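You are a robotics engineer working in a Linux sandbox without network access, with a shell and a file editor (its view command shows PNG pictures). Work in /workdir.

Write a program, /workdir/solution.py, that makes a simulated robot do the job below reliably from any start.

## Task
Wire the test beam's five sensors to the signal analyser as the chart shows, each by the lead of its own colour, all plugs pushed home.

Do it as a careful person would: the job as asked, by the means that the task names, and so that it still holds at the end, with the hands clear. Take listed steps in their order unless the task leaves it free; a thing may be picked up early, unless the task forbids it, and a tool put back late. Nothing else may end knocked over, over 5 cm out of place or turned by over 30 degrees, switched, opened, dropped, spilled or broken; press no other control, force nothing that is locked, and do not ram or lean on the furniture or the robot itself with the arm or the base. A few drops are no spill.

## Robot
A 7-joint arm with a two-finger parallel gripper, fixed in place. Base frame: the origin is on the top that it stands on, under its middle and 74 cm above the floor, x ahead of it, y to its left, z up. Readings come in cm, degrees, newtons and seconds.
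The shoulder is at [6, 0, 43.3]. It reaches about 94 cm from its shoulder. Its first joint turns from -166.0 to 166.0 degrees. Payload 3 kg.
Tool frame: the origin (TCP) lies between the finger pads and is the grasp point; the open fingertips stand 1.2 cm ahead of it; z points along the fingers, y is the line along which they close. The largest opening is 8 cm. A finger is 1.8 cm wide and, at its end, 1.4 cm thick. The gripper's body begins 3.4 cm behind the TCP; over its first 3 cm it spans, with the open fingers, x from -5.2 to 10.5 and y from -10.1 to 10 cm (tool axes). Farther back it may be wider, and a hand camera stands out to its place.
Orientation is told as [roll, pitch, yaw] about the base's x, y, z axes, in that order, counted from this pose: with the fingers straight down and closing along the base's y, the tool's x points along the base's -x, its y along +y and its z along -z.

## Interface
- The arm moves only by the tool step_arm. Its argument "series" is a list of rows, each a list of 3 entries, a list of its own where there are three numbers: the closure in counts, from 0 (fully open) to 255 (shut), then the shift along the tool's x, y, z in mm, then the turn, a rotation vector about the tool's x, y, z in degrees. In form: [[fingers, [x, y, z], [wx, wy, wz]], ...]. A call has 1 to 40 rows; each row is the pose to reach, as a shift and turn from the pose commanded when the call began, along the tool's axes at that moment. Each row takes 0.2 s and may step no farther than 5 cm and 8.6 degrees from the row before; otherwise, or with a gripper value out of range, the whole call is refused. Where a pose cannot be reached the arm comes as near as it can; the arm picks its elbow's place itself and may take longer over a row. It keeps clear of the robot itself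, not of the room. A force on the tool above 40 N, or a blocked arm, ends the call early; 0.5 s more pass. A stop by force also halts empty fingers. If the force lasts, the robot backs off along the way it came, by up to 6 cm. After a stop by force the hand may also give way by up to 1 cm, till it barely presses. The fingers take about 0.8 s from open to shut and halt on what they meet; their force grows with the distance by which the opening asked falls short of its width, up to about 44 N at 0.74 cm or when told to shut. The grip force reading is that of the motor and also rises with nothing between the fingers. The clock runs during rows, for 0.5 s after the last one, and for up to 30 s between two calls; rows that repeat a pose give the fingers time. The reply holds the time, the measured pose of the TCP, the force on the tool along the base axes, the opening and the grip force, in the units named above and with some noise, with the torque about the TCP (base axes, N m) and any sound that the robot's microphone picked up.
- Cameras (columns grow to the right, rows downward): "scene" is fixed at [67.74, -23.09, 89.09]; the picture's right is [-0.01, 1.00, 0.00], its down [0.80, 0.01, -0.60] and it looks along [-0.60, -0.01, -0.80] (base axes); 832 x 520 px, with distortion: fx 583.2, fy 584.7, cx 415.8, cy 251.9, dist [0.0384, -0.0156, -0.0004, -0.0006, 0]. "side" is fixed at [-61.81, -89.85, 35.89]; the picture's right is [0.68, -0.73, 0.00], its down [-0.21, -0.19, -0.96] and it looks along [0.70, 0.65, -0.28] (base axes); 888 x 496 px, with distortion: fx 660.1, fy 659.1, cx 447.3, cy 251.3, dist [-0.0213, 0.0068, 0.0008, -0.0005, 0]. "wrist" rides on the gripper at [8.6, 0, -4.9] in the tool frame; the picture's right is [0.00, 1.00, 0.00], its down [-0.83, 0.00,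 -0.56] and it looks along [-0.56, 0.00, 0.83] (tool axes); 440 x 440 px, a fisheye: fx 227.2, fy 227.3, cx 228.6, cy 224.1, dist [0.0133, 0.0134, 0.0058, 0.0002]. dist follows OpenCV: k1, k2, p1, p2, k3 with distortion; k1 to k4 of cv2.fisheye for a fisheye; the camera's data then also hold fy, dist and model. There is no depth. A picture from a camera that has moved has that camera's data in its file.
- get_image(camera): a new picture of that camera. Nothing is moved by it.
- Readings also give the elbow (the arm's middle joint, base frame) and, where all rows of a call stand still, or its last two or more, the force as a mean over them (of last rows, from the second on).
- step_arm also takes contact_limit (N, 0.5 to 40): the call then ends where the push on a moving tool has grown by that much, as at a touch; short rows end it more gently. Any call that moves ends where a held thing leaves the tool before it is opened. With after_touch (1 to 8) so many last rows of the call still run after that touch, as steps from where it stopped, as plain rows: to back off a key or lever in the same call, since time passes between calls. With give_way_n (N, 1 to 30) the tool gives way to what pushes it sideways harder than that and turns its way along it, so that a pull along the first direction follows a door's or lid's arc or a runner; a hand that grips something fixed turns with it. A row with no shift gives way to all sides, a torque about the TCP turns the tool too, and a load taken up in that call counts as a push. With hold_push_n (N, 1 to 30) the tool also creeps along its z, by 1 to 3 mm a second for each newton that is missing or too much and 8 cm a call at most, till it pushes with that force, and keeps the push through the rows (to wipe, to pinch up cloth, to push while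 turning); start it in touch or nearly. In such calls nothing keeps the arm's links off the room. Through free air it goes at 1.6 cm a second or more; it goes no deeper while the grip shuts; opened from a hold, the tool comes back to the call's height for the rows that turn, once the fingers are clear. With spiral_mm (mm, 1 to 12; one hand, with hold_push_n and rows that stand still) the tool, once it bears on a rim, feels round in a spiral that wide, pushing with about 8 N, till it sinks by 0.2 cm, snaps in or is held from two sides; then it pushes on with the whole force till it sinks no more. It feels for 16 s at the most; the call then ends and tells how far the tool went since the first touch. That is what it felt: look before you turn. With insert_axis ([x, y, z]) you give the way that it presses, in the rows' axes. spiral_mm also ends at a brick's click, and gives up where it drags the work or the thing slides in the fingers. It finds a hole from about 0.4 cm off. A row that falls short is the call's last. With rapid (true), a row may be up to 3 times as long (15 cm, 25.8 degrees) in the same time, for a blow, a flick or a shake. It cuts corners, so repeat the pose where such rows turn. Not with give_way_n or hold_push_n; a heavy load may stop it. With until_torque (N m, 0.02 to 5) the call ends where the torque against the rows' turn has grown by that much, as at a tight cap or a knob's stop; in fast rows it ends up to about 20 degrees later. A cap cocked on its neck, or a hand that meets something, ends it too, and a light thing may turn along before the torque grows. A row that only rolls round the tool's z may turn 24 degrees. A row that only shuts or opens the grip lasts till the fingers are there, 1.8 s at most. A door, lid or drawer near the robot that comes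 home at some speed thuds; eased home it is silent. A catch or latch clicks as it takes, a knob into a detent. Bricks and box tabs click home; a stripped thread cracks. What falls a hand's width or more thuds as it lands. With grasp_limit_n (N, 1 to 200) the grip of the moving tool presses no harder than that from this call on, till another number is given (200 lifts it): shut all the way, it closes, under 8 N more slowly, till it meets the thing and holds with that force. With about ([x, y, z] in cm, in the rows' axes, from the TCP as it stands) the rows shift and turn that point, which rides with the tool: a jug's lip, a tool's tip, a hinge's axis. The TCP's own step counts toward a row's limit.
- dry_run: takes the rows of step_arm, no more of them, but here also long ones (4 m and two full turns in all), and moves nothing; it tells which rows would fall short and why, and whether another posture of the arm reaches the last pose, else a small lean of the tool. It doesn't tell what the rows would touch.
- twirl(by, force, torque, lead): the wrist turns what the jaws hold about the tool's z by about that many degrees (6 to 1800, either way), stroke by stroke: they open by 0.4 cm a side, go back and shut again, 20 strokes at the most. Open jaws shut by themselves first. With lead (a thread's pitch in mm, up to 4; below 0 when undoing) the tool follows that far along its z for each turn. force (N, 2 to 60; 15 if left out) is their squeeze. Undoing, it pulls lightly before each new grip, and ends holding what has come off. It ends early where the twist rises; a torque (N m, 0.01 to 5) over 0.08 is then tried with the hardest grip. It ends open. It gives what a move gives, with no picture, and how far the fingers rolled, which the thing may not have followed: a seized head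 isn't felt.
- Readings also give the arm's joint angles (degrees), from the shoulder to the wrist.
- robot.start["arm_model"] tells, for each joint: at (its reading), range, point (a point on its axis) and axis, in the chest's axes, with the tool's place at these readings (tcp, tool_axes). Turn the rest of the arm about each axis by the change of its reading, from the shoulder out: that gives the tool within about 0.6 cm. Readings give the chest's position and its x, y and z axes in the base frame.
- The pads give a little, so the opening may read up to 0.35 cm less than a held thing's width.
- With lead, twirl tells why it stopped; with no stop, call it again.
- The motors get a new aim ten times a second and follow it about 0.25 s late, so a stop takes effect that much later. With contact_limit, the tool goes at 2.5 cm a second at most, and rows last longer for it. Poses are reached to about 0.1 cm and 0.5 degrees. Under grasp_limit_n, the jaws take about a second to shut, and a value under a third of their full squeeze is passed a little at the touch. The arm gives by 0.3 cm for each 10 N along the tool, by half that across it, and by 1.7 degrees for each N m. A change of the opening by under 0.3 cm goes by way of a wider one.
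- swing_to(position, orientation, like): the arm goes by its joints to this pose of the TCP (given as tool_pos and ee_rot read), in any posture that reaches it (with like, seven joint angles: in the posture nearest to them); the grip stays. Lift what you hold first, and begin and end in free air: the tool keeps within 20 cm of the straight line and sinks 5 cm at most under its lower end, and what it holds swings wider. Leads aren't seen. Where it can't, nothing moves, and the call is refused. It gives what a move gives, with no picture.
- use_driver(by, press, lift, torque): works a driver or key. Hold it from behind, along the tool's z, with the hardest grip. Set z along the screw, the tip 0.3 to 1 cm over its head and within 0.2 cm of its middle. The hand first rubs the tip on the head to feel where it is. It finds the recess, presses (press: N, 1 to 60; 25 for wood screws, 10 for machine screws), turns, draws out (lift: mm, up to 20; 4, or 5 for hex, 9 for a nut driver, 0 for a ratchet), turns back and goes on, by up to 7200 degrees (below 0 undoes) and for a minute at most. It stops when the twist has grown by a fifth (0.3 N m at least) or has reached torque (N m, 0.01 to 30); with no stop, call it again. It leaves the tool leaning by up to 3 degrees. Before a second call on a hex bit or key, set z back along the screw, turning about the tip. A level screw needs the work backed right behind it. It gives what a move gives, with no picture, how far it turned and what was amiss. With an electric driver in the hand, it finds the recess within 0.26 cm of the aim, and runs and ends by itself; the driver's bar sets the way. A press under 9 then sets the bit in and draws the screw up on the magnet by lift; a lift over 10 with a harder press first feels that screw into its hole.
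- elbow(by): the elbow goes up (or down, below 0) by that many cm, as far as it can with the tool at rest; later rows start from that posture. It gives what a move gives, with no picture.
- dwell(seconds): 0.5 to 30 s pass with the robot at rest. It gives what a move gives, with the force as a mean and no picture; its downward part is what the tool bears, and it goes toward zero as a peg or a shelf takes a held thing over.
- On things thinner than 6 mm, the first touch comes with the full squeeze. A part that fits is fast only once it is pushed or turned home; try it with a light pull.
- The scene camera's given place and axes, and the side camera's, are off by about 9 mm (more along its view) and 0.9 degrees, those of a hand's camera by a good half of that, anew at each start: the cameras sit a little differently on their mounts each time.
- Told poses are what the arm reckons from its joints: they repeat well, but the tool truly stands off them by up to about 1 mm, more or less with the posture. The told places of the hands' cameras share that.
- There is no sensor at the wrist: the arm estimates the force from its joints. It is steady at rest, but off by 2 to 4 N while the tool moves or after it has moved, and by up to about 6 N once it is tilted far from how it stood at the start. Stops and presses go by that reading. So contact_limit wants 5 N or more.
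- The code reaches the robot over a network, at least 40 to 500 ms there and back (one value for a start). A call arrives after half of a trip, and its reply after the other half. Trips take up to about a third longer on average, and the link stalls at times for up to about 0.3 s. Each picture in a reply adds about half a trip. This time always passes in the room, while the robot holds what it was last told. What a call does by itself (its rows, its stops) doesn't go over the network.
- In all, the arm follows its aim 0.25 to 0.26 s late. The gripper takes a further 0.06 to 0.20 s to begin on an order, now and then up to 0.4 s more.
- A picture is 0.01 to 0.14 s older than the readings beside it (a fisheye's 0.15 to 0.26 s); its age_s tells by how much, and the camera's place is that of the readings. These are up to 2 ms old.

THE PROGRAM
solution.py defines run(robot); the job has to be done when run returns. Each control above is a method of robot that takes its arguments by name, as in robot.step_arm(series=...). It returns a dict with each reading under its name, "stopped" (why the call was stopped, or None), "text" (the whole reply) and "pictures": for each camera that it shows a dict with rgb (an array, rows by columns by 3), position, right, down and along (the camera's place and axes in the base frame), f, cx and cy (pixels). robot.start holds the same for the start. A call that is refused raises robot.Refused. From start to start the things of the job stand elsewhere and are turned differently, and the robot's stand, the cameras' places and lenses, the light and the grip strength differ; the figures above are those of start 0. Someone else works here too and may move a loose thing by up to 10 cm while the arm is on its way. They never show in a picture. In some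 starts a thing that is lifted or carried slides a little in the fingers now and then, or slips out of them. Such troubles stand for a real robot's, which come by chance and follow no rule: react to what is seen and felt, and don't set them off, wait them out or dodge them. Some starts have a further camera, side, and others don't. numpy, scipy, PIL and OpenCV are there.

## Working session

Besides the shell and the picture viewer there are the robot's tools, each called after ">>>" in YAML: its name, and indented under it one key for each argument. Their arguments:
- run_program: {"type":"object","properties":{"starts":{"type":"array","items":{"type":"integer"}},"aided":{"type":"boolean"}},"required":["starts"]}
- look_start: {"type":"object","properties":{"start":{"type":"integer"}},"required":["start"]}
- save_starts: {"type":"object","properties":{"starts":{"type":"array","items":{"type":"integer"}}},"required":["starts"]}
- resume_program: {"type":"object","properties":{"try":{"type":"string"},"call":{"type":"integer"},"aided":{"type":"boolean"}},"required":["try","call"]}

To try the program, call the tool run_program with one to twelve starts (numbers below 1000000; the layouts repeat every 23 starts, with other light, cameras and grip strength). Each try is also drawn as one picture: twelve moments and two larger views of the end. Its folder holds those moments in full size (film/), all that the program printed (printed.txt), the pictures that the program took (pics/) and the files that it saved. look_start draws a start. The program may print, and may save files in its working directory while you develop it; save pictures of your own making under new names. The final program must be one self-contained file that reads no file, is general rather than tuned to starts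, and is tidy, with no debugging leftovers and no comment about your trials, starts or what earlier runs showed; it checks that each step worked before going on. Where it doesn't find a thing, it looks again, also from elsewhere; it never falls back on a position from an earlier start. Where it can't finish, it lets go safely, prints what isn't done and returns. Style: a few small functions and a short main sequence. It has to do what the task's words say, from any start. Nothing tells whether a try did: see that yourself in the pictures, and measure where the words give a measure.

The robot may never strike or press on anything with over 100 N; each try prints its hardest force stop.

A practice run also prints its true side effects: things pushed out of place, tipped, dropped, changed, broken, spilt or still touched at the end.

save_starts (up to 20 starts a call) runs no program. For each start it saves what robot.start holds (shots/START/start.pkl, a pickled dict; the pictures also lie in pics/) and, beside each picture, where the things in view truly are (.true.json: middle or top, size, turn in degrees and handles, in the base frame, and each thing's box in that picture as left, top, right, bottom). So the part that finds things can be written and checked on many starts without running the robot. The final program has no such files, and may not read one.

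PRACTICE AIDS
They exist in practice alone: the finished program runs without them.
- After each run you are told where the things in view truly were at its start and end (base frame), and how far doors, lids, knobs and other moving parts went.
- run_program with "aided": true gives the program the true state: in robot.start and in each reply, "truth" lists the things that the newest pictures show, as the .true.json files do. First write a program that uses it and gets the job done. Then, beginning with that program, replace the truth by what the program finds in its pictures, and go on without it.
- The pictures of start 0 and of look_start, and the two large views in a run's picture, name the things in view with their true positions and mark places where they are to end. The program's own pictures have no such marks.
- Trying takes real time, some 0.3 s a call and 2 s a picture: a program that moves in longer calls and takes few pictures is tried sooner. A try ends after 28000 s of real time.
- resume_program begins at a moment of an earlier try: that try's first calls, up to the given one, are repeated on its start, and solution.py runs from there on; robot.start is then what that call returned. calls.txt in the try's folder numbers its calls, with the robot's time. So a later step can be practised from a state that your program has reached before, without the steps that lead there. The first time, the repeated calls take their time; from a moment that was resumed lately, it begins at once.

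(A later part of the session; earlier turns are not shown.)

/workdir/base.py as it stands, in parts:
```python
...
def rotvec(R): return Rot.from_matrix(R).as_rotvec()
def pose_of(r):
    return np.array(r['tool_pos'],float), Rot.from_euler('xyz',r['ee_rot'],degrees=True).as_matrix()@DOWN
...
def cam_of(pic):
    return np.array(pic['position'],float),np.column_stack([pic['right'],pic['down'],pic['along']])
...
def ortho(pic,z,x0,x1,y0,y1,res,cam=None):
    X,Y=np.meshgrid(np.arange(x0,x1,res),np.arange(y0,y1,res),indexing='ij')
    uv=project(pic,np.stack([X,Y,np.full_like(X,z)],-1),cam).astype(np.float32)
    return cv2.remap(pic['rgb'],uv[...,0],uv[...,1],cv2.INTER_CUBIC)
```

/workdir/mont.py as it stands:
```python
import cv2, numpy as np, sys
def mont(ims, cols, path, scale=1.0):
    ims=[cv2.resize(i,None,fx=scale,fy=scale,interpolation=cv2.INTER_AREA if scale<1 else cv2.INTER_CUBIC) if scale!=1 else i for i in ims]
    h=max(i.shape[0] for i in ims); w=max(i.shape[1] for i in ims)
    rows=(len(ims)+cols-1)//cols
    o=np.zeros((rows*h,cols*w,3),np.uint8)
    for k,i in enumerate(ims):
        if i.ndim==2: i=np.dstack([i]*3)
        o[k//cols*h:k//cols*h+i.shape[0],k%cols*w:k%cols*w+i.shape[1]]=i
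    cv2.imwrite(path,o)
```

>>> run_program:
  starts: [7,8,17,18,3,1]
  aided: true

```text
start 7: the program ran to its end; ended at 32 s after 25 calls; force stops 0; side effects: none; picture: runs/008_start7/film.png
truly, at the start (base frame, cm): red lead middle [-7.1, -36.8, 0.3]; red plug middle [-8.8, -23.9, 0.7], turned 180.0 degrees; red plug middle [-4.8, -23.9, 0.7], turned 0.0 degrees; yellow lead middle [9.3, -66.3, 0.4]; yellow plug middle [-3.6, -67.7, 0.7], turned -90.0 degrees; yellow plug middle [-3.6, -63.7, 0.7], turned -90.0 degrees; green lead middle [0.0, -36.9, 0.3]; green plug middle [-2.0, -23.9, 0.7], turned 180.0 degrees; green plug middle [1.9, -23.9, 0.7], turned 0.0 degrees; blue lead middle [16.7, -62.9, 0.3]; blue plug middle [3.7, -61.1, 0.7], turned -108.0 degrees; blue plug middle [4.9, -57.5, 0.7], turned 73.0 degrees; white lead middle [7.1, -36.8, 0.3]; white plug middle [4.8, -23.9, 0.7], turned 180.0 degrees; white plug middle [8.8, -23.9, 0.7], turned 0.0 degrees; signal analyser middle [22.9, -30.8, 2.6], turned -108.0 degrees
truly, at the end (base frame, cm): red lead middle [-7.1, -36.8, 0.3]; red plug middle [-8.8, -23.9, 0.7], turned 180.0 degrees; red plug middle [-4.8, -23.9, 0.7], turned 0.0 degrees; yellow lead middle [9.3, -66.3, 0.4]; yellow plug middle [-3.6, -67.7, 0.7], turned -90.0 degrees; yellow plug middle [-3.6, -63.7, 0.7], turned -90.0 degrees; green lead middle [0.0, -36.9, 0.3]; green plug middle [-2.0, -23.9, 0.7], turned 180.0 degrees; green plug middle [1.9, -23.9, 0.7], turned 0.0 degrees; blue lead middle [16.7, -62.9, 0.3]; blue plug middle [3.7, -61.1, 0.7], turned -108.0 degrees; blue plug middle [4.9, -57.5, 0.7], turned 73.0 degrees; white lead middle [7.1, -36.8, 0.3]; white plug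 middle [4.8, -23.9, 0.7], turned 180.0 degrees; white plug middle [8.8, -23.9, 0.7], turned 0.0 degrees; sensor test beam middle [22.5, 1.0, 2.8], turned -90.0 degrees
swing True [-52. -17.  -4. 156.  -2.  42. -44.] [-51.1, -17.6, -4.5, 156.0, -2.5, 41.5, -43.6] [0.   0.03 0.  ] sim 2.1 real 2.0
pic 1.8
swing True [-20.  -3.  -4. 163. -14.  54.  -8.] [-21.7, -3.1, -2.6, 163.4, -13.6, 54.1, -8.0] [ 0.01  0.03 -0.01] sim 1.9 real 1.8
pic 1.8
swing True [ 13.  10.   1. 160.  -1.  50.  -0.] [12.7, 10.0, 1.1, 160.5, -1.1, 49.4, -0.1] [-0.05  0.01 -0.04] sim 2.0 real 1.8
pic 3.1
swing True [-49.  17.  -4. 145.  -8.  52.  -6.] [-49.9, 17.2, -3.0, 145.2, -8.2, 52.1, -6.2] [-0.03  0.04 -0.02] sim 2.9 real 2.7
pic 1.9
swing True [-77.   5.  -2. 162.   9.  27.   7.] [-73.5, 5.4, -5.4, 162.4, 10.5, 27.3, 6.5] [-0.04  0.01 -0.03] sim 1.8 real 2.0
pic 1.9
swing True [-78.   5. -10. 149. -44.  36. -49.] [-73.8, 5.3, -13.8, 148.7, -44.0, 35.5, -49.2] [-0.06 -0.06  0.03] sim 2.4 real 2.0
pic 2.5
swing True [-64.  47. -23. 114. -48.  39. -39.] [-65.3, 47.1, -21.8, 114.3, -48.9, 39.4, -38.2] [-0.02  0.05 -0.07] sim 2.3 real 2.0
pic 2.1
swing True [-71.  28. -15. 121. -52.  50. -44.] [-72.5, 28.2, -13.8, 120.9, -53.3, 50.8, -43.2] [ 0.01 -0.01  0.04] sim 1.6 real 1.4
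swing True [-94.  20.  -4. 141.  -5.  64.  -4.] [-90.7, 19.5, -7.0, 141.3, -4.1, 63.9, -4.9] [-0.01  0.03  0.03] sim 2.0 real 1.9
swing True [-94.  29.  -6. 149.  -6.  46.  -4.] [-90.7, 29.3, -7.8, 149.4, -3.9, 46.3, -5.3] [ 0.06 -0.02 -0.04] sim 1.3 real 2.4
pic 1.9
swing True [-94.   5.  -5. 155.  -7.  65.  -4.] [-90.6, 5.0, -8.8, 155.0, -7.0, 64.6, -4.3] [-0.01  0.    0.  ] sim 1.7 real 1.4
swing True [ -73.   12.   -4.  141.   -3.   57. -184.] [-74.8, 11.8, -1.3, 140.7, -3.5, 57.6, -183.4] [-0.02 -0.01  0.  ] sim 5.1 real 4.7
pic 3.8
swing True [ -39.   16.   -4.  149.  -18.   59. -188.] [-38.6, 15.6, -4.4, 148.9, -17.8, 59.1, -188.1] [ 0.01  0.   -0.01] sim 2.1 real 1.7
pic 2.1
swing True [   1.    9.    1.  165.    7.   51. -179.] [1.2, 9.2, 1.3, 164.8, 6.3, 51.0, -178.5] [-0.02  0.02 -0.01] sim 2.2 real 2.1
pic 2.0
54.95127725601196 1798031546.0369642

start 8: the program ran to its end; ended at 42 s after 25 calls; force stops 0; side effects: none; picture: runs/008_start8/film.png
truly, at the start (base frame, cm): red lead middle [-7.1, -31.8, 0.3]; red plug middle [-8.8, -18.9, 0.7], turned 180.0 degrees; red plug middle [-4.8, -18.9, 0.7], turned 0.0 degrees; yellow lead middle [9.3, -61.2, 0.3]; yellow plug middle [-3.6, -62.9, 0.7], turned -90.0 degrees; yellow plug middle [-3.6, -58.9, 0.7], turned 90.0 degrees; green lead middle [0.0, -31.9, 0.3]; green plug middle [-2.0, -18.9, 0.7], turned 180.0 degrees; green plug middle [1.9, -18.9, 0.7], turned 0.0 degrees; blue lead middle [10.1, -53.8, 0.3]; blue plug middle [-2.9, -55.3, 0.7], turned -93.0 degrees; blue plug middle [-2.6, -51.4, 0.7], turned 87.0 degrees; white lead middle [7.1, -31.8, 0.3]; white plug middle [4.8, -18.9, 0.7], turned 180.0 degrees; white plug middle [8.8, -18.9, 0.7], turned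 0.0 degrees
truly, at the end (base frame, cm): red lead middle [-7.1, -31.8, 0.3]; red plug middle [-8.8, -18.9, 0.7], turned 180.0 degrees; red plug middle [-4.8, -18.9, 0.7], turned 0.0 degrees; yellow lead middle [9.3, -61.2, 0.3]; yellow plug middle [-3.6, -62.9, 0.7], turned -90.0 degrees; yellow plug middle [-3.6, -58.9, 0.7], turned 90.0 degrees; green lead middle [0.0, -31.9, 0.3]; green plug middle [-2.0, -18.9, 0.7], turned 180.0 degrees; green plug middle [1.9, -18.9, 0.7], turned 0.0 degrees; blue lead middle [10.1, -53.8, 0.3]; blue plug middle [-2.9, -55.3, 0.7], turned -93.0 degrees; blue plug middle [-2.6, -51.4, 0.7], turned 87.0 degrees; white lead middle [7.1, -31.8, 0.3]; white plug middle [4.8, -18.9, 0.7], turned 180.0 degrees; white plug middle [8.8, -18.9, 0.7], turned 0.0 degrees; sensor test beam middle [22.5, 6.0, 2.8], turned -90.0 degrees
swing True [-52. -18.  -4. 156.  -2.  42. -44.] [-50.6, -17.8, -5.0, 156.0, -2.7, 41.7, -43.3] [0.01 0.09 0.04] sim 2.4 real 2.3
pic 2.9
swing True [-20.  -3.  -4. 163. -14.  54.  -8.] [-21.7, -3.1, -2.7, 163.3, -13.7, 54.0, -7.8] [ 0.04 -0.02 -0.01] sim 2.8 real 1.8
pic 3.3
swing True [ 13.  10.   1. 160.  -1.  50.  -0.] [12.4, 9.9, 1.3, 160.4, -1.4, 49.6, 0.2] [ 0.01 -0.02  0.  ] sim 2.8 real 2.5
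pic 2.7
swing True [-49.  17.  -4. 145.  -8.  52.  -6.] [-49.3, 17.3, -3.5, 145.0, -8.2, 52.3, -6.1] [-0.05  0.02  0.  ] sim 3.6 real 2.8
pic 3.9
swing True [-77.   5.  -2. 162.   9.  27.   7.] [-74.3, 5.2, -4.7, 162.5, 10.8, 27.2, 5.9] [-0.04  0.01  0.03] sim 2.6 real 2.3
pic 2.1
swing True [-78.   5. -10. 149. -44.  36. -49.] [-74.4, 5.5, -13.1, 148.6, -44.0, 35.7, -49.3] [-0.01 -0.06 -0.06] sim 3.3 real 2.7
pic 3.5
swing True [-64.  47. -23. 114. -48.  39. -39.] [-64.8, 47.2, -22.2, 114.3, -48.3, 39.4, -38.3] [-0.01  0.01  0.  ] sim 3.1 real 2.0
pic 2.3
swing True [-71.  28. -15. 121. -52.  51. -44.] [-69.7, 28.6, -16.8, 120.9, -51.5, 49.9, -44.0] [-0.02 -0.04  0.05] sim 2.4 real 1.6
swing True [-94.  20.  -4. 141.  -5.  64.  -4.] [-90.7, 19.4, -7.0, 141.4, -4.0, 63.8, -4.8] [-0.01  0.05  0.03] sim 2.4 real 3.6
swing True [-94.  29.  -6. 149.  -6.  46.  -4.] [-90.7, 29.1, -7.9, 149.4, -3.8, 46.2, -5.3] [-0.05 -0.04  0.04] sim 1.7 real 1.6
pic 2.2
swing True [-95.   5.  -5. 155.  -7.  65.  -4.] [-90.6, 4.8, -9.0, 155.1, -7.0, 64.5, -4.3] [ 0.04 -0.01  0.  ] sim 2.5 real 2.0
swing True [ -73.   12.   -4.  141.   -3.   57. -184.] [-76.3, 11.9, 0.1, 140.6, -3.7, 57.7, -183.2] [-0.01  0.   -0.01] sim 5.4 real 5.6
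pic 3.4
swing True [ -39.   16.   -4.  149.  -18.   59. -188.] [-38.7, 15.6, -4.3, 148.7, -17.6, 59.6, -188.2] [-0.05  0.    0.02] sim 2.9 real 1.8
pic 2.0
swing True [   1.    9.    1.  165.    7.   51. -179.] [0.6, 9.2, 1.8, 164.9, 6.4, 51.0, -178.8] [-0.1   0.01  0.01] sim 3.0 real 1.9
pic 3.3
66.08706068992615 1798031599.0412705

start 17: the program ran to its end; ended at 31 s after 25 calls; force stops 0; side effects: none; picture: runs/008_start17/film.png
truly, at the start (base frame, cm): red lead middle [-6.6, -36.8, 0.4]; red plug middle [-8.9, -23.9, 0.7], turned 0.0 degrees; red plug middle [-4.8, -23.9, 0.7], turned 0.0 degrees; yellow lead middle [9.3, -66.3, 0.5]; yellow plug middle [-3.6, -67.7, 0.7], turned -90.0 degrees; yellow plug middle [-3.6, -63.7, 0.7], turned -90.0 degrees; green lead middle [-8.4, -29.4, 0.2]; green plug middle [-4.0, -17.1, 0.7], turned -28.0 degrees; green plug middle [-0.5, -18.9, 0.7], turned -28.0 degrees; blue lead middle [18.7, -64.8, 0.3]; blue plug middle [6.6, -60.0, 0.7], turned -120.0 degrees; blue plug middle [8.6, -56.7, 0.7], turned 60.0 degrees; white lead middle [6.6, -37.8, 0.3]; white plug middle [4.7, -24.9, 0.7], turned 180.0 degrees; white plug middle [8.6, -24.9, 0.7], turned 0.0 degrees; channel chart middle [46.9, -19.5, 13.3], turned -89.0 degrees
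truly, at the end (base frame, cm): red lead middle [-6.6, -36.8, 0.4]; red plug middle [-8.9, -23.9, 0.7], turned 0.0 degrees; red plug middle [-4.8, -23.9, 0.7], turned 0.0 degrees; yellow lead middle [9.3, -66.3, 0.5]; yellow plug middle [-3.6, -67.7, 0.7], turned -90.0 degrees; yellow plug middle [-3.6, -63.7, 0.7], turned -90.0 degrees; green lead middle [-8.4, -29.4, 0.2]; green plug middle [-4.0, -17.1, 0.7], turned -28.0 degrees; green plug middle [-0.5, -18.9, 0.7], turned -28.0 degrees; blue lead middle [18.7, -64.8, 0.3]; blue plug middle [6.6, -60.0, 0.7], turned -120.0 degrees; blue plug middle [8.6, -56.7, 0.7], turned 60.0 degrees; white lead middle [6.6, -37.8, 0.3]; white plug middle [4.7, -24.9, 0.7], turned 180.0 degrees; white plug middle [8.6, -24.9, 0.7], turned 0.0 degrees; sensor test beam middle [22.5, 1.0, 2.8], turned -90.0 degrees
swing True [-52. -18.  -4. 156.  -2.  42. -44.] [-50.0, -17.7, -5.8, 156.1, -2.5, 41.3, -43.7] [-0.04  0.05 -0.02] sim 1.2 real 1.5
pic 2.4
swing True [-20.  -3.  -4. 163. -14.  54.  -8.] [-19.9, -3.3, -4.4, 163.5, -13.9, 54.0, -7.8] [-0.02  0.06  0.01] sim 1.9 real 1.5
pic 3.0
swing True [ 13.  10.   1. 160.  -1.  50.  -0.] [11.4, 10.0, 2.3, 160.3, -1.6, 49.9, 0.3] [0.02 0.04 0.  ] sim 2.0 real 1.5
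pic 4.2
swing True [-49.  17.  -4. 145.  -8.  52.  -6.] [-49.7, 17.4, -3.2, 145.0, -8.1, 52.4, -6.1] [-0.06  0.   -0.07] sim 2.9 real 2.3
pic 2.4
swing True [-77.   5.  -2. 162.   9.  27.   7.] [-74.6, 5.4, -4.3, 162.3, 10.6, 27.2, 6.0] [ 0.   -0.02 -0.04] sim 2.0 real 1.6
pic 1.9
swing True [-78.   5. -10. 149. -44.  36. -49.] [-74.9, 5.3, -12.8, 148.7, -43.5, 35.5, -49.6] [-0.06 -0.03  0.03] sim 2.4 real 2.2
pic 3.0
swing True [-64.  47. -23. 114. -48.  39. -39.] [-64.7, 47.1, -22.4, 114.5, -48.7, 39.2, -38.2] [-0.01  0.03  0.04] sim 2.3 real 1.7
pic 2.1
swing True [-71.  28. -15. 121. -53.  50. -43.] [-69.7, 28.5, -16.7, 121.1, -51.9, 49.8, -44.0] [-0.03  0.02  0.01] sim 1.6 real 1.3
swing True [-94.  20.  -4. 141.  -5.  64.  -4.] [-90.7, 19.3, -7.0, 141.6, -4.1, 63.7, -4.9] [-0.03  0.05  0.05] sim 2.0 real 1.9
swing True [-94.  29.  -6. 149.  -6.  46.  -4.] [-90.7, 29.3, -7.8, 149.3, -3.6, 46.4, -5.4] [ 0.04 -0.01 -0.04] sim 1.3 real 2.4
pic 2.1
swing True [-95.   5.  -5. 155.  -7.  65.  -4.] [-90.7, 5.1, -8.9, 154.9, -6.8, 64.8, -4.3] [-0.02 -0.02 -0.01] sim 1.8 real 1.5
swing True [ -73.   12.   -4.  141.   -3.   57. -184.] [-76.9, 11.8, 0.6, 140.7, -3.9, 57.6, -183.5] [-0.01  0.02 -0.02] sim 5.0 real 4.7
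pic 3.6
swing True [ -39.   16.   -4.  149.  -18.   59. -188.] [-38.8, 15.6, -4.1, 148.8, -18.0, 59.5, -187.9] [-0.02  0.03  0.  ] sim 2.1 real 1.5
pic 2.1
swing True [   1.    9.    1.  165.    7.   51. -179.] [1.0, 9.1, 1.5, 165.0, 6.5, 50.8, -178.6] [-0.04  0.06  0.01] sim 2.2 real 1.8
pic 1.8
56.05326056480408 1798031590.155278

start 18: the program ran to its end; ended at 39 s after 25 calls; force stops 0; side effects: none; picture: runs/008_start18/film.png
truly, at the start (base frame, cm): red lead middle [-7.1, -31.8, 0.3]; red plug middle [-8.8, -18.9, 0.7], turned 180.0 degrees; red plug middle [-4.8, -18.9, 0.7], turned 0.0 degrees; yellow lead middle [16.3, -65.3, 0.3]; yellow plug middle [3.6, -62.4, 0.7], turned -112.0 degrees; yellow plug middle [5.1, -58.7, 0.7], turned 69.0 degrees; green lead middle [0.0, -31.9, 0.3]; green plug middle [-2.0, -18.9, 0.7], turned 180.0 degrees; green plug middle [1.9, -18.9, 0.7], turned 0.0 degrees; blue lead middle [10.0, -55.9, 0.3]; blue plug middle [-3.0, -56.3, 0.7], turned -98.0 degrees; blue plug middle [-2.5, -52.4, 0.7], turned 83.0 degrees; white lead middle [7.1, -31.8, 0.3]; white plug middle [4.8, -18.9, 0.7], turned 180.0 degrees; white plug middle [8.8, -18.9, 0.7], turned 0.0 degrees; signal analyser middle [23.1, -25.3, 2.6], turned -69.0 degrees
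truly, at the end (base frame, cm): red lead middle [-7.1, -31.8, 0.3]; red plug middle [-8.8, -18.9, 0.7], turned 180.0 degrees; red plug middle [-4.8, -18.9, 0.7], turned 0.0 degrees; yellow lead middle [16.3, -65.3, 0.3]; yellow plug middle [3.6, -62.4, 0.7], turned -112.0 degrees; yellow plug middle [5.1, -58.7, 0.7], turned 69.0 degrees; green lead middle [0.0, -31.9, 0.3]; green plug middle [-2.0, -18.9, 0.7], turned 180.0 degrees; green plug middle [1.9, -18.9, 0.7], turned 0.0 degrees; blue lead middle [10.0, -55.9, 0.3]; blue plug middle [-3.0, -56.3, 0.7], turned -98.0 degrees; blue plug middle [-2.5, -52.4, 0.7], turned 83.0 degrees; white lead middle [7.1, -31.8, 0.3]; white plug middle [4.8, -18.9, 0.7], turned 180.0 degrees; white plug middle [8.8, -18.9, 0.7], turned 0.0 degrees; sensor test beam middle [22.5, 6.0, 2.8], turned -90.0 degrees
swing True [-52. -18.  -4. 156.  -2.  42. -44.] [-51.0, -17.6, -4.7, 156.0, -2.3, 41.5, -43.9] [-0.03  0.01 -0.01] sim 1.4 real 1.3
pic 2.2
swing True [-20.  -3.  -4. 163. -14.  54.  -8.] [-21.3, -3.3, -3.0, 163.6, -13.9, 53.9, -7.6] [-0.07  0.05  0.  ] sim 2.7 real 2.2
pic 3.7
swing True [ 13.  10.   1. 160.  -1.  50.  -0.] [13.0, 10.1, 0.9, 160.4, -1.6, 49.6, 0.4] [ 0.    0.01 -0.03] sim 2.7 real 2.3
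pic 3.4
swing True [-49.  17.  -4. 145.  -8.  52.  -6.] [-49.0, 17.4, -3.9, 145.0, -7.8, 52.2, -6.3] [ 0.   -0.04 -0.06] sim 3.5 real 2.9
pic 2.6
swing True [-77.   5.  -2. 162.   9.  27.   7.] [-73.7, 5.2, -5.2, 162.5, 11.0, 27.1, 5.8] [-0.02 -0.04  0.03] sim 2.5 real 1.8
pic 2.8
swing True [-78.   5. -10. 149. -44.  36. -49.] [-73.8, 5.3, -13.7, 148.7, -44.0, 35.6, -49.2] [-0.04  0.    0.  ] sim 3.0 real 2.1
pic 1.9
swing True [-64.  47. -23. 114. -48.  39. -39.] [-65.2, 47.1, -22.0, 114.3, -48.7, 39.3, -38.0] [-0.03  0.01 -0.04] sim 3.0 real 2.2
pic 3.3
swing True [-71.  28. -15. 121. -52.  50. -43.] [-69.7, 28.6, -16.9, 120.9, -51.2, 49.6, -44.5] [-0.06  0.   -0.02] sim 2.3 real 1.5
swing True [-94.  20.  -4. 141.  -5.  64.  -4.] [-90.8, 19.5, -6.9, 141.3, -4.0, 63.7, -5.2] [-0.04 -0.03 -0.03] sim 2.2 real 1.8
swing True [-94.  29.  -6. 149.  -6.  46.  -4.] [-90.8, 29.1, -7.7, 149.4, -3.8, 46.2, -5.7] [-0.03 -0.06  0.01] sim 1.7 real 1.7
pic 2.9
swing True [-95.   5.  -5. 155.  -7.  65.  -4.] [-90.7, 4.7, -9.0, 155.1, -7.1, 64.5, -4.6] [-0.06 -0.02  0.06] sim 2.4 real 2.1
swing True [ -73.   12.   -4.  141.   -3.   57. -184.] [-73.4, 11.9, -2.7, 140.6, -3.0, 57.6, -183.7] [ 0.02 -0.01 -0.02] sim 5.4 real 5.3
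pic 3.1
swing True [ -39.   16.   -4.  149.  -18.   59. -188.] [-39.0, 15.6, -4.0, 148.8, -17.7, 59.3, -187.9] [ 0.03  0.01 -0.02] sim 2.8 real 2.2
pic 3.1
swing True [   1.    9.    1.  165.    7.   51. -179.] [1.6, 9.0, 0.9, 165.0, 6.7, 50.7, -178.9] [-0.02  0.05  0.02] sim 2.9 real 2.1
pic 4.0
64.87598586082458 1798031555.1089387

start 3: the program ran to its end; ended at 33 s after 25 calls; force stops 0; side effects: none; picture: runs/008_start3/film.png
truly, at the start (base frame, cm): red lead middle [-7.1, -31.8, 0.3]; red plug middle [-8.8, -18.9, 0.7], turned 180.0 degrees; red plug middle [-4.8, -18.9, 0.7], turned 0.0 degrees; yellow lead middle [19.5, -64.4, 0.4]; yellow plug middle [6.5, -63.1, 0.7], turned 75.0 degrees; yellow plug middle [7.6, -59.2, 0.7], turned 75.0 degrees; green lead middle [0.0, -31.9, 0.3]; green plug middle [-2.0, -18.9, 0.7], turned 180.0 degrees; green plug middle [1.9, -18.9, 0.7], turned 0.0 degrees; blue lead middle [10.2, -61.1, 0.3]; blue plug middle [-1.0, -54.2, 0.7], turned -130.0 degrees; blue plug middle [1.5, -51.2, 0.7], turned 50.0 degrees; white lead middle [7.1, -31.8, 0.3]; white plug middle [4.8, -18.9, 0.7], turned 180.0 degrees; white plug middle [8.8, -18.9, 0.7], turned 0.0 degrees
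truly, at the end (base frame, cm): red lead middle [-7.1, -31.8, 0.3]; red plug middle [-8.8, -18.9, 0.7], turned 180.0 degrees; red plug middle [-4.8, -18.9, 0.7], turned 0.0 degrees; yellow lead middle [19.5, -64.4, 0.4]; yellow plug middle [6.5, -63.1, 0.7], turned 75.0 degrees; yellow plug middle [7.6, -59.2, 0.7], turned 75.0 degrees; green lead middle [0.0, -31.9, 0.3]; green plug middle [-2.0, -18.9, 0.7], turned 180.0 degrees; green plug middle [1.9, -18.9, 0.7], turned 0.0 degrees; blue lead middle [10.2, -61.1, 0.3]; blue plug middle [-1.0, -54.2, 0.7], turned -130.0 degrees; blue plug middle [1.5, -51.2, 0.7], turned 50.0 degrees; white lead middle [7.1, -31.8, 0.3]; white plug middle [4.8, -18.9, 0.7], turned 180.0 degrees; white plug middle [8.8, -18.9, 0.7], turned 0.0 degrees; sensor test beam middle [22.5, 6.0, 2.8], turned -90.0 degrees
swing True [-52. -18.  -4. 156.  -2.  42. -44.] [-50.7, -17.7, -4.9, 155.9, -2.6, 41.9, -43.4] [0.01 0.06 0.02] sim 2.7 real 2.7
pic 2.4
swing True [-20.  -3.  -4. 163. -14.  54.  -8.] [-20.9, -3.1, -3.5, 163.5, -13.7, 53.9, -7.5] [-0.01  0.04 -0.06] sim 2.1 real 2.0
pic 2.3
swing True [ 13.  10.   1. 160.  -1.  50.  -0.] [12.0, 10.0, 1.7, 160.4, -1.6, 49.7, 0.5] [ 0.01  0.   -0.01] sim 2.0 real 2.1
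pic 3.2
swing True [-49.  17.  -4. 145.  -8.  52.  -6.] [-49.4, 17.3, -3.5, 145.0, -8.1, 52.3, -5.7] [ 0.02 -0.03 -0.02] sim 2.9 real 2.8
pic 2.0
swing True [-77.   5.  -2. 162.   9.  27.   7.] [-75.9, 5.3, -3.1, 162.5, 10.4, 26.8, 6.3] [-0.03 -0.03 -0.01] sim 1.9 real 2.1
pic 1.9
swing True [-78.   5. -10. 149. -44.  36. -49.] [-75.9, 5.3, -11.7, 148.7, -44.2, 35.5, -49.0] [ 0.01 -0.03 -0.02] sim 2.5 real 2.1
pic 2.5
swing True [-64.  47. -23. 114. -48.  39. -39.] [-64.7, 47.2, -22.3, 114.1, -48.0, 39.5, -38.6] [ 0.04 -0.03 -0.01] sim 2.4 real 1.9
pic 1.9
swing True [-71.  29. -15. 121. -52.  51. -44.] [-72.6, 28.5, -13.6, 120.3, -52.3, 51.3, -43.9] [-0.08 -0.03 -0.01] sim 1.6 real 1.4
swing True [-94.  19.  -4. 141.  -5.  64.  -4.] [-90.9, 19.7, -6.8, 141.1, -4.2, 64.1, -4.9] [ 0.01 -0.03 -0.02] sim 2.1 real 1.9
swing True [-94.  29.  -6. 149.  -6.  46.  -4.] [-90.8, 29.2, -7.7, 149.4, -4.1, 46.4, -5.3] [0.03 0.01 0.  ] sim 1.3 real 2.2
pic 1.8
swing True [-94.   5.  -5. 155.  -7.  65.  -4.] [-88.2, 5.0, -11.1, 155.1, -6.8, 64.6, -4.5] [ 0.01  0.01 -0.03] sim 1.8 real 1.4
swing True [ -73.   12.   -4.  141.   -3.   57. -184.] [-75.0, 11.7, -1.0, 140.7, -3.8, 57.4, -183.1] [ 0.01 -0.04  0.01] sim 5.0 real 4.5
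pic 3.5
swing True [ -39.   16.   -4.  149.  -18.   59. -188.] [-39.1, 15.5, -3.8, 148.8, -17.8, 59.4, -188.0] [-0.01  0.05  0.01] sim 2.1 real 1.9
pic 2.1
swing True [   1.    9.    1.  165.    7.   51. -179.] [1.2, 9.0, 1.3, 165.0, 6.6, 50.7, -178.7] [-0.01  0.01 -0.02] sim 2.3 real 2.1
pic 2.2
57.098644971847534 1798031545.6036305

start 1: the program ran to its end; ended at 29 s after 25 calls; force stops 0; side effects: none; picture: runs/008_start1/film.png
truly, at the start (base frame, cm): red lead middle [-7.6, -29.7, 0.3]; red plug middle [-9.0, -16.7, 0.7], turned 177.0 degrees; red plug middle [-5.0, -16.9, 0.7], turned -2.0 degrees; yellow lead middle [9.3, -60.9, 0.3]; yellow plug middle [-3.6, -62.9, 0.7], turned -90.0 degrees; yellow plug middle [-3.6, -58.9, 0.7], turned 90.0 degrees; green lead middle [-0.1, -31.8, 0.3]; green plug middle [-2.0, -18.9, 0.7], turned 180.0 degrees; green plug middle [2.0, -18.9, 0.7], turned 0.0 degrees; blue lead middle [16.2, -49.4, 0.3]; blue plug middle [5.0, -55.9, 0.7], turned -69.0 degrees; blue plug middle [3.5, -52.3, 0.7], turned 111.0 degrees; white lead middle [7.2, -29.7, 0.3]; white plug middle [5.0, -16.8, 0.7], turned 180.0 degrees; white plug middle [9.0, -16.9, 0.7], turned 0.0 degrees; signal analyser middle [23.4, -24.4, 2.6], turned -91.0 degrees
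truly, at the end (base frame, cm): red lead middle [-7.6, -29.7, 0.3]; red plug middle [-9.0, -16.7, 0.7], turned 177.0 degrees; red plug middle [-5.0, -16.9, 0.7], turned -2.0 degrees; yellow lead middle [9.3, -60.9, 0.3]; yellow plug middle [-3.6, -62.9, 0.7], turned -90.0 degrees; yellow plug middle [-3.6, -58.9, 0.7], turned 90.0 degrees; green lead middle [-0.1, -31.8, 0.3]; green plug middle [-2.0, -18.9, 0.7], turned 180.0 degrees; green plug middle [2.0, -18.9, 0.7], turned 0.0 degrees; blue lead middle [16.2, -49.4, 0.3]; blue plug middle [5.0, -55.9, 0.7], turned -69.0 degrees; blue plug middle [3.5, -52.3, 0.7], turned 111.0 degrees; white lead middle [7.2, -29.7, 0.3]; white plug middle [5.0, -16.8, 0.7], turned 180.0 degrees; white plug middle [9.0, -16.9, 0.7], turned 0.0 degrees; sensor test beam middle [22.5, 6.0, 2.8], turned -90.0 degrees
truly, parts that move: desk lamp switch slides from 0 (shut) to 2 (open) mm: -0 at the start, -0 to -0 on the way, -0 at the end
swing True [-52. -18.  -4. 156.  -2.  42. -44.] [-54.1, -17.7, -1.5, 156.1, -0.5, 41.4, -45.1] [-0.05  0.07  0.  ] sim 1.2 real 1.3
pic 2.1
swing True [-20.  -3.  -4. 163. -14.  54.  -8.] [-21.1, -3.3, -3.1, 163.5, -13.8, 53.9, -7.7] [0.01 0.07 0.  ] sim 1.9 real 1.8
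pic 2.1
swing True [ 13.  10.   1. 160.  -1.  50.  -0.] [12.6, 9.9, 1.3, 160.4, -1.4, 49.7, 0.2] [0.   0.03 0.01] sim 1.8 real 1.9
pic 1.9
swing True [-49.  17.  -4. 145.  -8.  52.  -6.] [-49.4, 17.2, -3.5, 145.2, -8.1, 52.1, -6.3] [-0.06  0.01 -0.03] sim 2.6 real 2.7
pic 2.9
swing True [-77.   5.  -2. 162.   9.  27.   7.] [-73.6, 5.2, -5.4, 162.4, 10.2, 27.4, 6.4] [-0.05 -0.02  0.06] sim 1.7 real 1.7
pic 2.3
swing True [-78.   5. -10. 149. -44.  36. -49.] [-73.9, 5.3, -13.7, 148.8, -43.8, 35.4, -49.3] [ 0.01  0.02 -0.01] sim 2.1 real 1.7
pic 1.7
swing True [-64.  47. -23. 114. -48.  39. -39.] [-64.9, 47.2, -22.1, 114.3, -48.3, 39.4, -38.6] [ 0.07  0.04 -0.06] sim 2.1 real 2.0
pic 2.6
swing True [-71.  28. -15. 121. -52.  51. -44.] [-72.6, 28.2, -13.7, 120.8, -53.0, 50.9, -43.4] [-0.01  0.01 -0.01] sim 1.5 real 1.5
swing True [-94.  20.  -4. 141.  -5.  64.  -4.] [-90.5, 19.6, -7.1, 141.3, -4.0, 63.9, -5.1] [ 0.05  0.02 -0.02] sim 1.9 real 1.9
swing True [-94.  29.  -6. 149.  -6.  46.  -4.] [-90.6, 29.1, -7.9, 149.5, -3.5, 46.2, -5.8] [ 0.03 -0.02  0.03] sim 1.2 real 1.3
pic 1.7
swing True [-95.   5.  -5. 155.  -7.  65.  -4.] [-90.7, 4.8, -9.0, 155.2, -6.8, 64.5, -4.6] [-0.02  0.02 -0.01] sim 1.5 real 1.3
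swing True [ -73.   12.   -4.  141.   -3.   57. -184.] [-76.3, 11.8, 0.0, 140.7, -3.5, 57.5, -183.4] [-0.01 -0.03 -0.01] sim 5.0 real 5.6
pic 1.9
swing True [ -39.   16.   -4.  149.  -18.   59. -188.] [-39.2, 15.5, -3.7, 148.9, -18.0, 59.2, -188.0] [ 0.02  0.02 -0.01] sim 1.9 real 2.9
pic 1.8
swing True [   1.    9.    1.  165.    7.   51. -179.] [1.3, 9.2, 1.0, 164.9, 6.6, 50.8, -178.9] [-0.01 -0.04 -0.04] sim 2.0 real 1.8
pic 1.9
52.324552059173584 1798031542.6794097
```

```bash
cd /workdir; ls runs; for d in $(ls -d runs/* | tail -6); do tail -1 $d/printed.txt; done; cat $d/printed.txt
```

```text
003_start0
004_start0
005_start0
006_start0
007_start0
008_start1
008_start17
008_start18
008_start3
008_start7
008_start8
52.324552059173584 1798031542.6794097
56.05326056480408 1798031590.155278
64.87598586082458 1798031555.1089387
57.098644971847534 1798031545.6036305
54.95127725601196 1798031546.0369642
66.08706068992615 1798031599.0412705
swing True [-52. -18.  -4. 156.  -2.  42. -44.] [-50.6, -17.8, -5.0, 156.0, -2.7, 41.7, -43.3] [0.01 0.09 0.04] sim 2.4 real 2.3
pic 2.9
swing True [-20.  -3.  -4. 163. -14.  54.  -8.] [-21.7, -3.1, -2.7, 163.3, -13.7, 54.0, -7.8] [ 0.04 -0.02 -0.01] sim 2.8 real 1.8
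pic 3.3
swing True [ 13.  10.   1. 160.  -1.  50.  -0.] [12.4, 9.9, 1.3, 160.4, -1.4, 49.6, 0.2] [ 0.01 -0.02  0.  ] sim 2.8 real 2.5
pic 2.7
swing True [-49.  17.  -4. 145.  -8.  52.  -6.] [-49.3, 17.3, -3.5, 145.0, -8.2, 52.3, -6.1] [-0.05  0.02  0.  ] sim 3.6 real 2.8
pic 3.9
swing True [-77.   5.  -2. 162.   9.  27.   7.] [-74.3, 5.2, -4.7, 162.5, 10.8, 27.2, 5.9] [-0.04  0.01  0.03] sim 2.6 real 2.3
pic 2.1
swing True [-78.   5. -10. 149. -44.  36. -49.] [-74.4, 5.5, -13.1, 148.6, -44.0, 35.7, -49.3] [-0.01 -0.06 -0.06] sim 3.3 real 2.7
pic 3.5
swing True [-64.  47. -23. 114. -48.  39. -39.] [-64.8, 47.2, -22.2, 114.3, -48.3, 39.4, -38.3] [-0.01  0.01  0.  ] sim 3.1 real 2.0
pic 2.3
swing True [-71.  28. -15. 121. -52.  51. -44.] [-69.7, 28.6, -16.8, 120.9, -51.5, 49.9, -44.0] [-0.02 -0.04  0.05] sim 2.4 real 1.6
swing True [-94.  20.  -4. 141.  -5.  64.  -4.] [-90.7, 19.4, -7.0, 141.4, -4.0, 63.8, -4.8] [-0.01  0.05  0.03] sim 2.4 real 3.6
swing True [-94.  29.  -6. 149.  -6.  46.  -4.] [-90.7, 29.1, -7.9, 149.4, -3.8, 46.2, -5.3] [-0.05 -0.04  0.04] sim 1.7 real 1.6
pic 2.2
swing True [-95.   5.  -5. 155.  -7.  65.  -4.] [-90.6, 4.8, -9.0, 155.1, -7.0, 64.5, -4.3] [ 0.04 -0.01  0.  ] sim 2.5 real 2.0
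swing True [ -73.   12.   -4.  141.   -3.   57. -184.] [-76.3, 11.9, 0.1, 140.6, -3.7, 57.7, -183.2] [-0.01  0.   -0.01] sim 5.4 real 5.6
pic 3.4
swing True [ -39.   16.   -4.  149.  -18.   59. -188.] [-38.7, 15.6, -4.3, 148.7, -17.6, 59.6, -188.2] [-0.05  0.    0.02] sim 2.9 real 1.8
pic 2.0
swing True [   1.    9.    1.  165.    7.   51. -179.] [0.6, 9.2, 1.8, 164.9, 6.4, 51.0, -178.8] [-0.1   0.01  0.01] sim 3.0 real 1.9
pic 3.3
66.08706068992615 1798031599.0412705
```

```bash
cd /workdir; python3 - <<'E'
from base import *
from mont import mont
ims=[]
for s,idx in [(8,[0,1,2,3,4,5,9,10]),(17,[0,1,5,7])]:
    L=pickle.load(open(f'runs/008_start{s}/log.pkl','rb'))
    ims+=[L[i]['rgb'][...,::-1] for i in idx]
mont(ims,4,'v/a.png')
E
```

```text
(no output)
```

View /workdir/v/a.png

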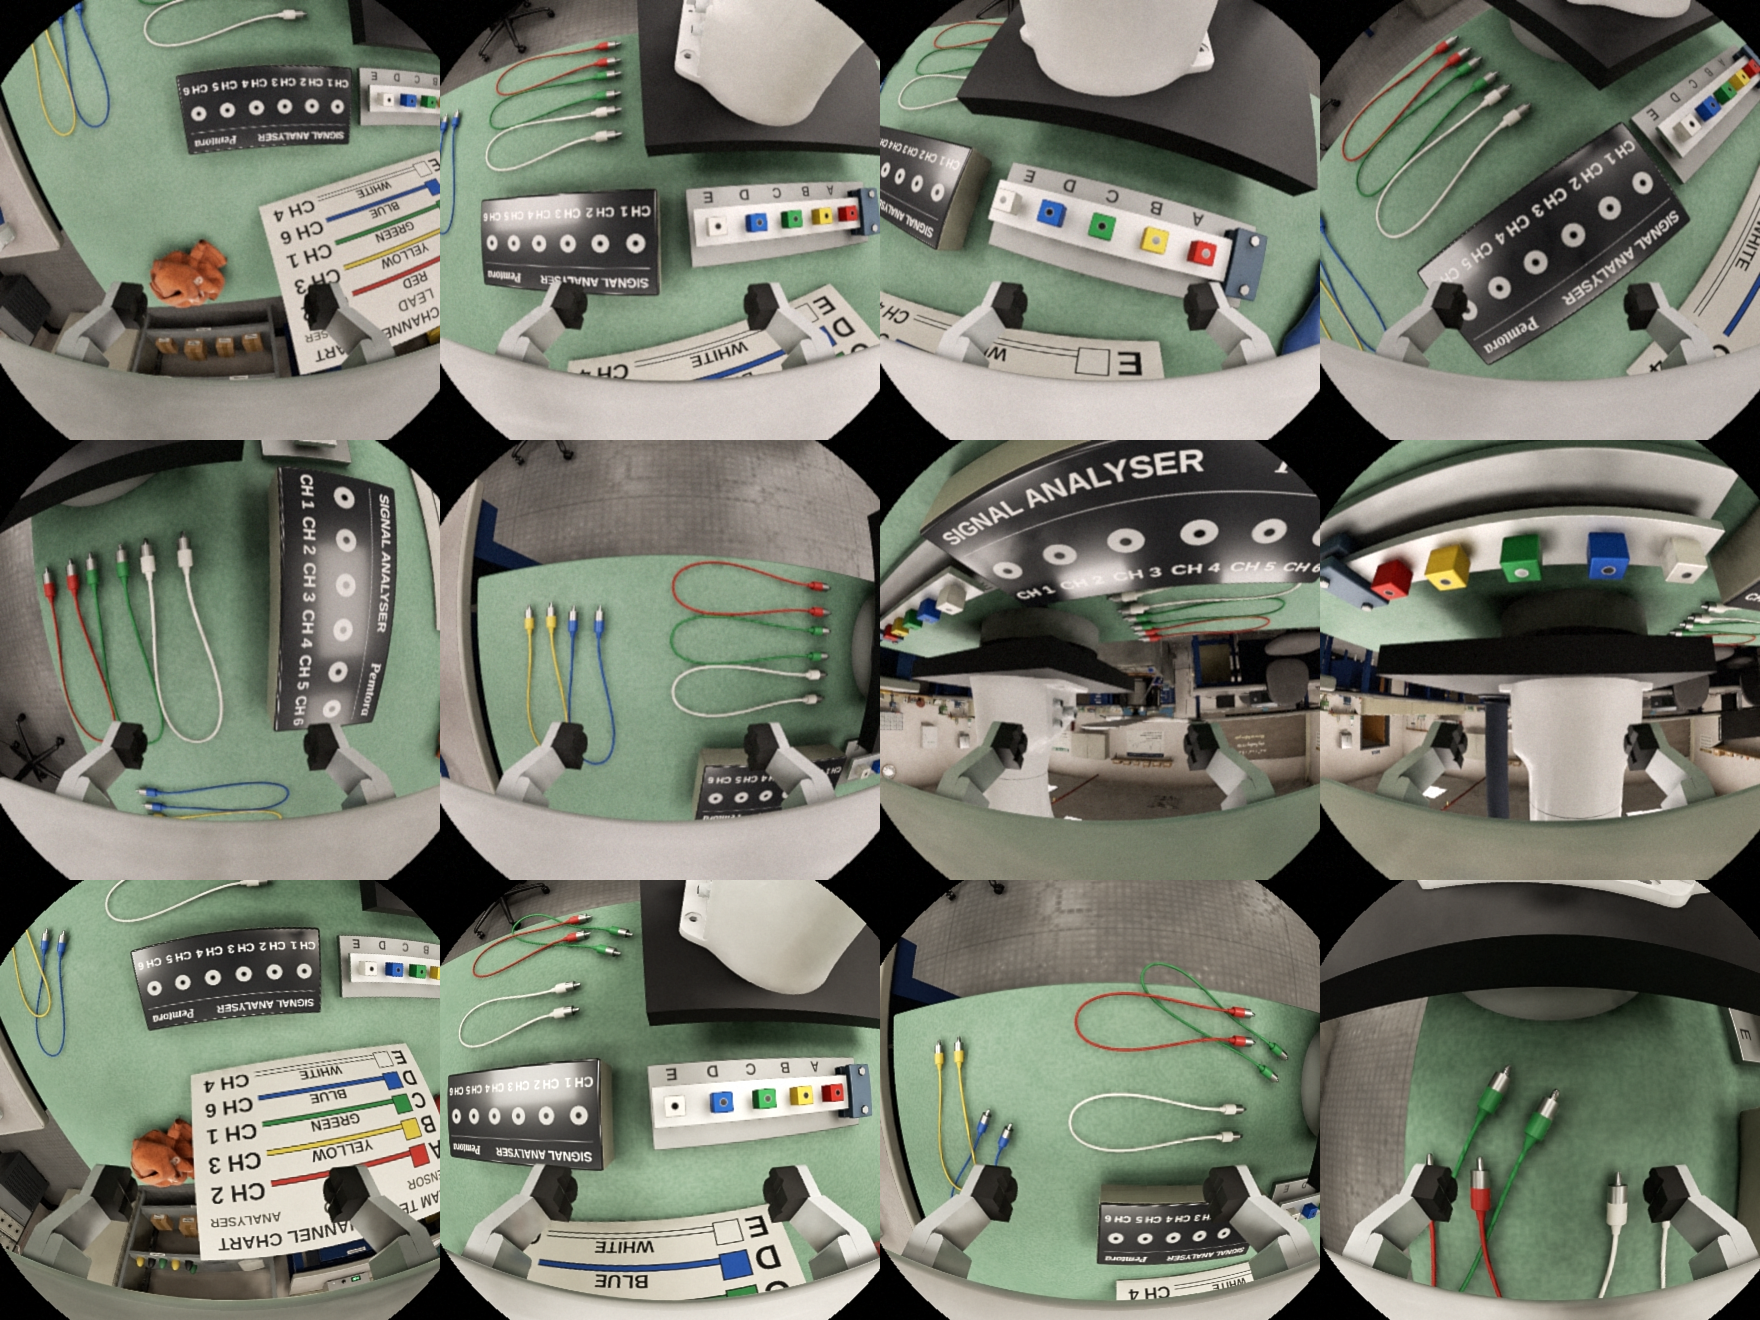

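```bash
cd /workdir; python3 - <<'E'
from base import *
A=[]
for s in range(40):
    d=pickle.load(open(f'shots/{s}/start.pkl','rb')); p=d['pictures']['wrist']; t,R=pose_of(d); c,C=cam_of(p)
    a=np.r_[R.T@(c-t),np.degrees(np.arctan2(*(R.T@C[:,2])[[0,2]])),(R.T@C[:,2])[1],(R.T@C[:,0])[0],p['cx'],p['cy']]; A.append(a)
    if s<19: print(s,a.round(2))
print(np.min(A,0).round(2),np.max(A,0).round(2))
E
```

```text
0 [ 8.640e+00  6.000e-02 -4.920e+00 -3.417e+01 -0.000e+00  0.000e+00
  2.286e+02  2.241e+02]
1 [ 8.610e+00 -7.000e-02 -4.940e+00 -3.422e+01  0.000e+00  0.000e+00
  2.286e+02  2.241e+02]
2 [ 8.620e+00 -6.000e-02 -4.950e+00 -3.421e+01 -0.000e+00 -0.000e+00
  2.286e+02  2.241e+02]
3 [ 8.550e+00 -1.000e-02 -4.900e+00 -3.417e+01  0.000e+00  0.000e+00
  2.286e+02  2.241e+02]
4 [ 8.580e+00 -9.000e-02 -4.930e+00 -3.428e+01 -0.000e+00 -0.000e+00
  2.286e+02  2.241e+02]
5 [ 8.590e+00  9.000e-02 -4.920e+00 -3.428e+01 -0.000e+00 -0.000e+00
  2.286e+02  2.241e+02]
6 [ 8.660e+00 -2.000e-02 -4.900e+00 -3.425e+01 -0.000e+00 -0.000e+00
  2.286e+02  2.241e+02]
7 [ 8.570e+00  3.000e-02 -4.910e+00 -3.419e+01  0.000e+00  0.000e+00
  2.286e+02  2.241e+02]
8 [ 8.600e+00  6.000e-02 -4.920e+00 -3.421e+01  0.000e+00  0.000e+00
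  2.286e+02  2.241e+02]
9 [ 8.520e+00  9.000e-02 -4.910e+00 -3.425e+01 -0.000e+00 -0.000e+00
  2.286e+02  2.241e+02]
10 [ 8.600e+00  9.000e-02 -4.950e+00 -3.414e+01 -0.000e+00  0.000e+00
  2.286e+02  2.241e+02]
11 [  8.56   0.    -4.92 -34.17  -0.    -0.   228.6  224.1 ]
12 [ 8.670e+00  5.000e-02 -4.910e+00 -3.422e+01  0.000e+00 -0.000e+00
  2.286e+02  2.241e+02]
13 [ 8.530e+00 -4.000e-02 -4.960e+00 -3.417e+01  0.000e+00  0.000e+00
  2.286e+02  2.241e+02]
14 [ 8.560e+00  9.000e-02 -4.940e+00 -3.430e+01 -0.000e+00 -0.000e+00
  2.286e+02  2.241e+02]
15 [ 8.540e+00 -8.000e-02 -4.920e+00 -3.422e+01  0.000e+00  0.000e+00
  2.286e+02  2.241e+02]
16 [ 8.720e+00 -3.000e-02 -4.910e+00 -3.418e+01 -0.000e+00  0.000e+00
  2.286e+02  2.241e+02]
17 [ 8.700e+00 -4.000e-02 -4.890e+00 -3.426e+01 -0.000e+00 -0.000e+00
  2.286e+02  2.241e+02]
18 [ 8.700e+00 -3.000e-02 -4.950e+00 -3.427e+01 -0.000e+00  0.000e+00
  2.286e+02  2.241e+02]
[ 8.520e+00 -9.000e-02 -4.970e+00 -3.430e+01 -0.000e+00 -0.000e+00
  2.286e+02  2.241e+02] [ 8.780e+00  1.000e-01 -4.890e+00 -3.407e+01  0.000e+00  0.000e+00
  2.286e+02  2.241e+02]
```

```bash
cd /workdir; python3 - <<'E'
from base import *
from mont import mont
np.set_printoptions(suppress=True,linewidth=150)
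L=pickle.load(open(f'runs/008_start8/log.pkl','rb'))
for p in L:
    t,R=p['tool']; c,C=cam_of(p); print((R.T@(c-t)).round(2),np.degrees(rotvec(R.T@C)).round(2))
ims=[]
for s,k,z,y in [(8,2,5.7,-9),(8,10,5.7,-9),(8,4,5.2,-39),(8,9,5.2,-39),(17,2,5.7,-14),(1,10,5.7,-9)]:
    L=pickle.load(open(f'runs/008_start{s}/log.pkl','rb'))
    ims.append(ortho(L[k],z,19.5,26,y,y+26,.03)[...,::-1])
mont(ims,2,'v/a.png')
E
```

```text
[ 8.61 -0.02 -4.9 ] [-26.9  -26.83  87.04]
[ 8.65  0.07 -4.87] [-26.92 -26.73  87.17]
[ 8.62  0.09 -4.9 ] [-26.9  -26.73  87.19]
[ 8.64  0.08 -4.86] [-26.96 -26.98  87.09]
[ 8.68 -0.02 -4.88] [-26.66 -26.9   86.85]
[ 8.62  0.11 -4.92] [-26.71 -26.89  87.26]
[ 8.67  0.07 -4.9 ] [-26.71 -26.95  87.05]
[ 8.67 -0.   -4.85] [-26.84 -26.88  87.07]
[ 8.52  0.01 -4.92] [-26.69 -26.76  87.16]
[ 8.55 -0.04 -4.91] [-26.65 -26.81  87.18]
[ 8.59 -0.02 -4.94] [-26.76 -26.88  87.09]
```

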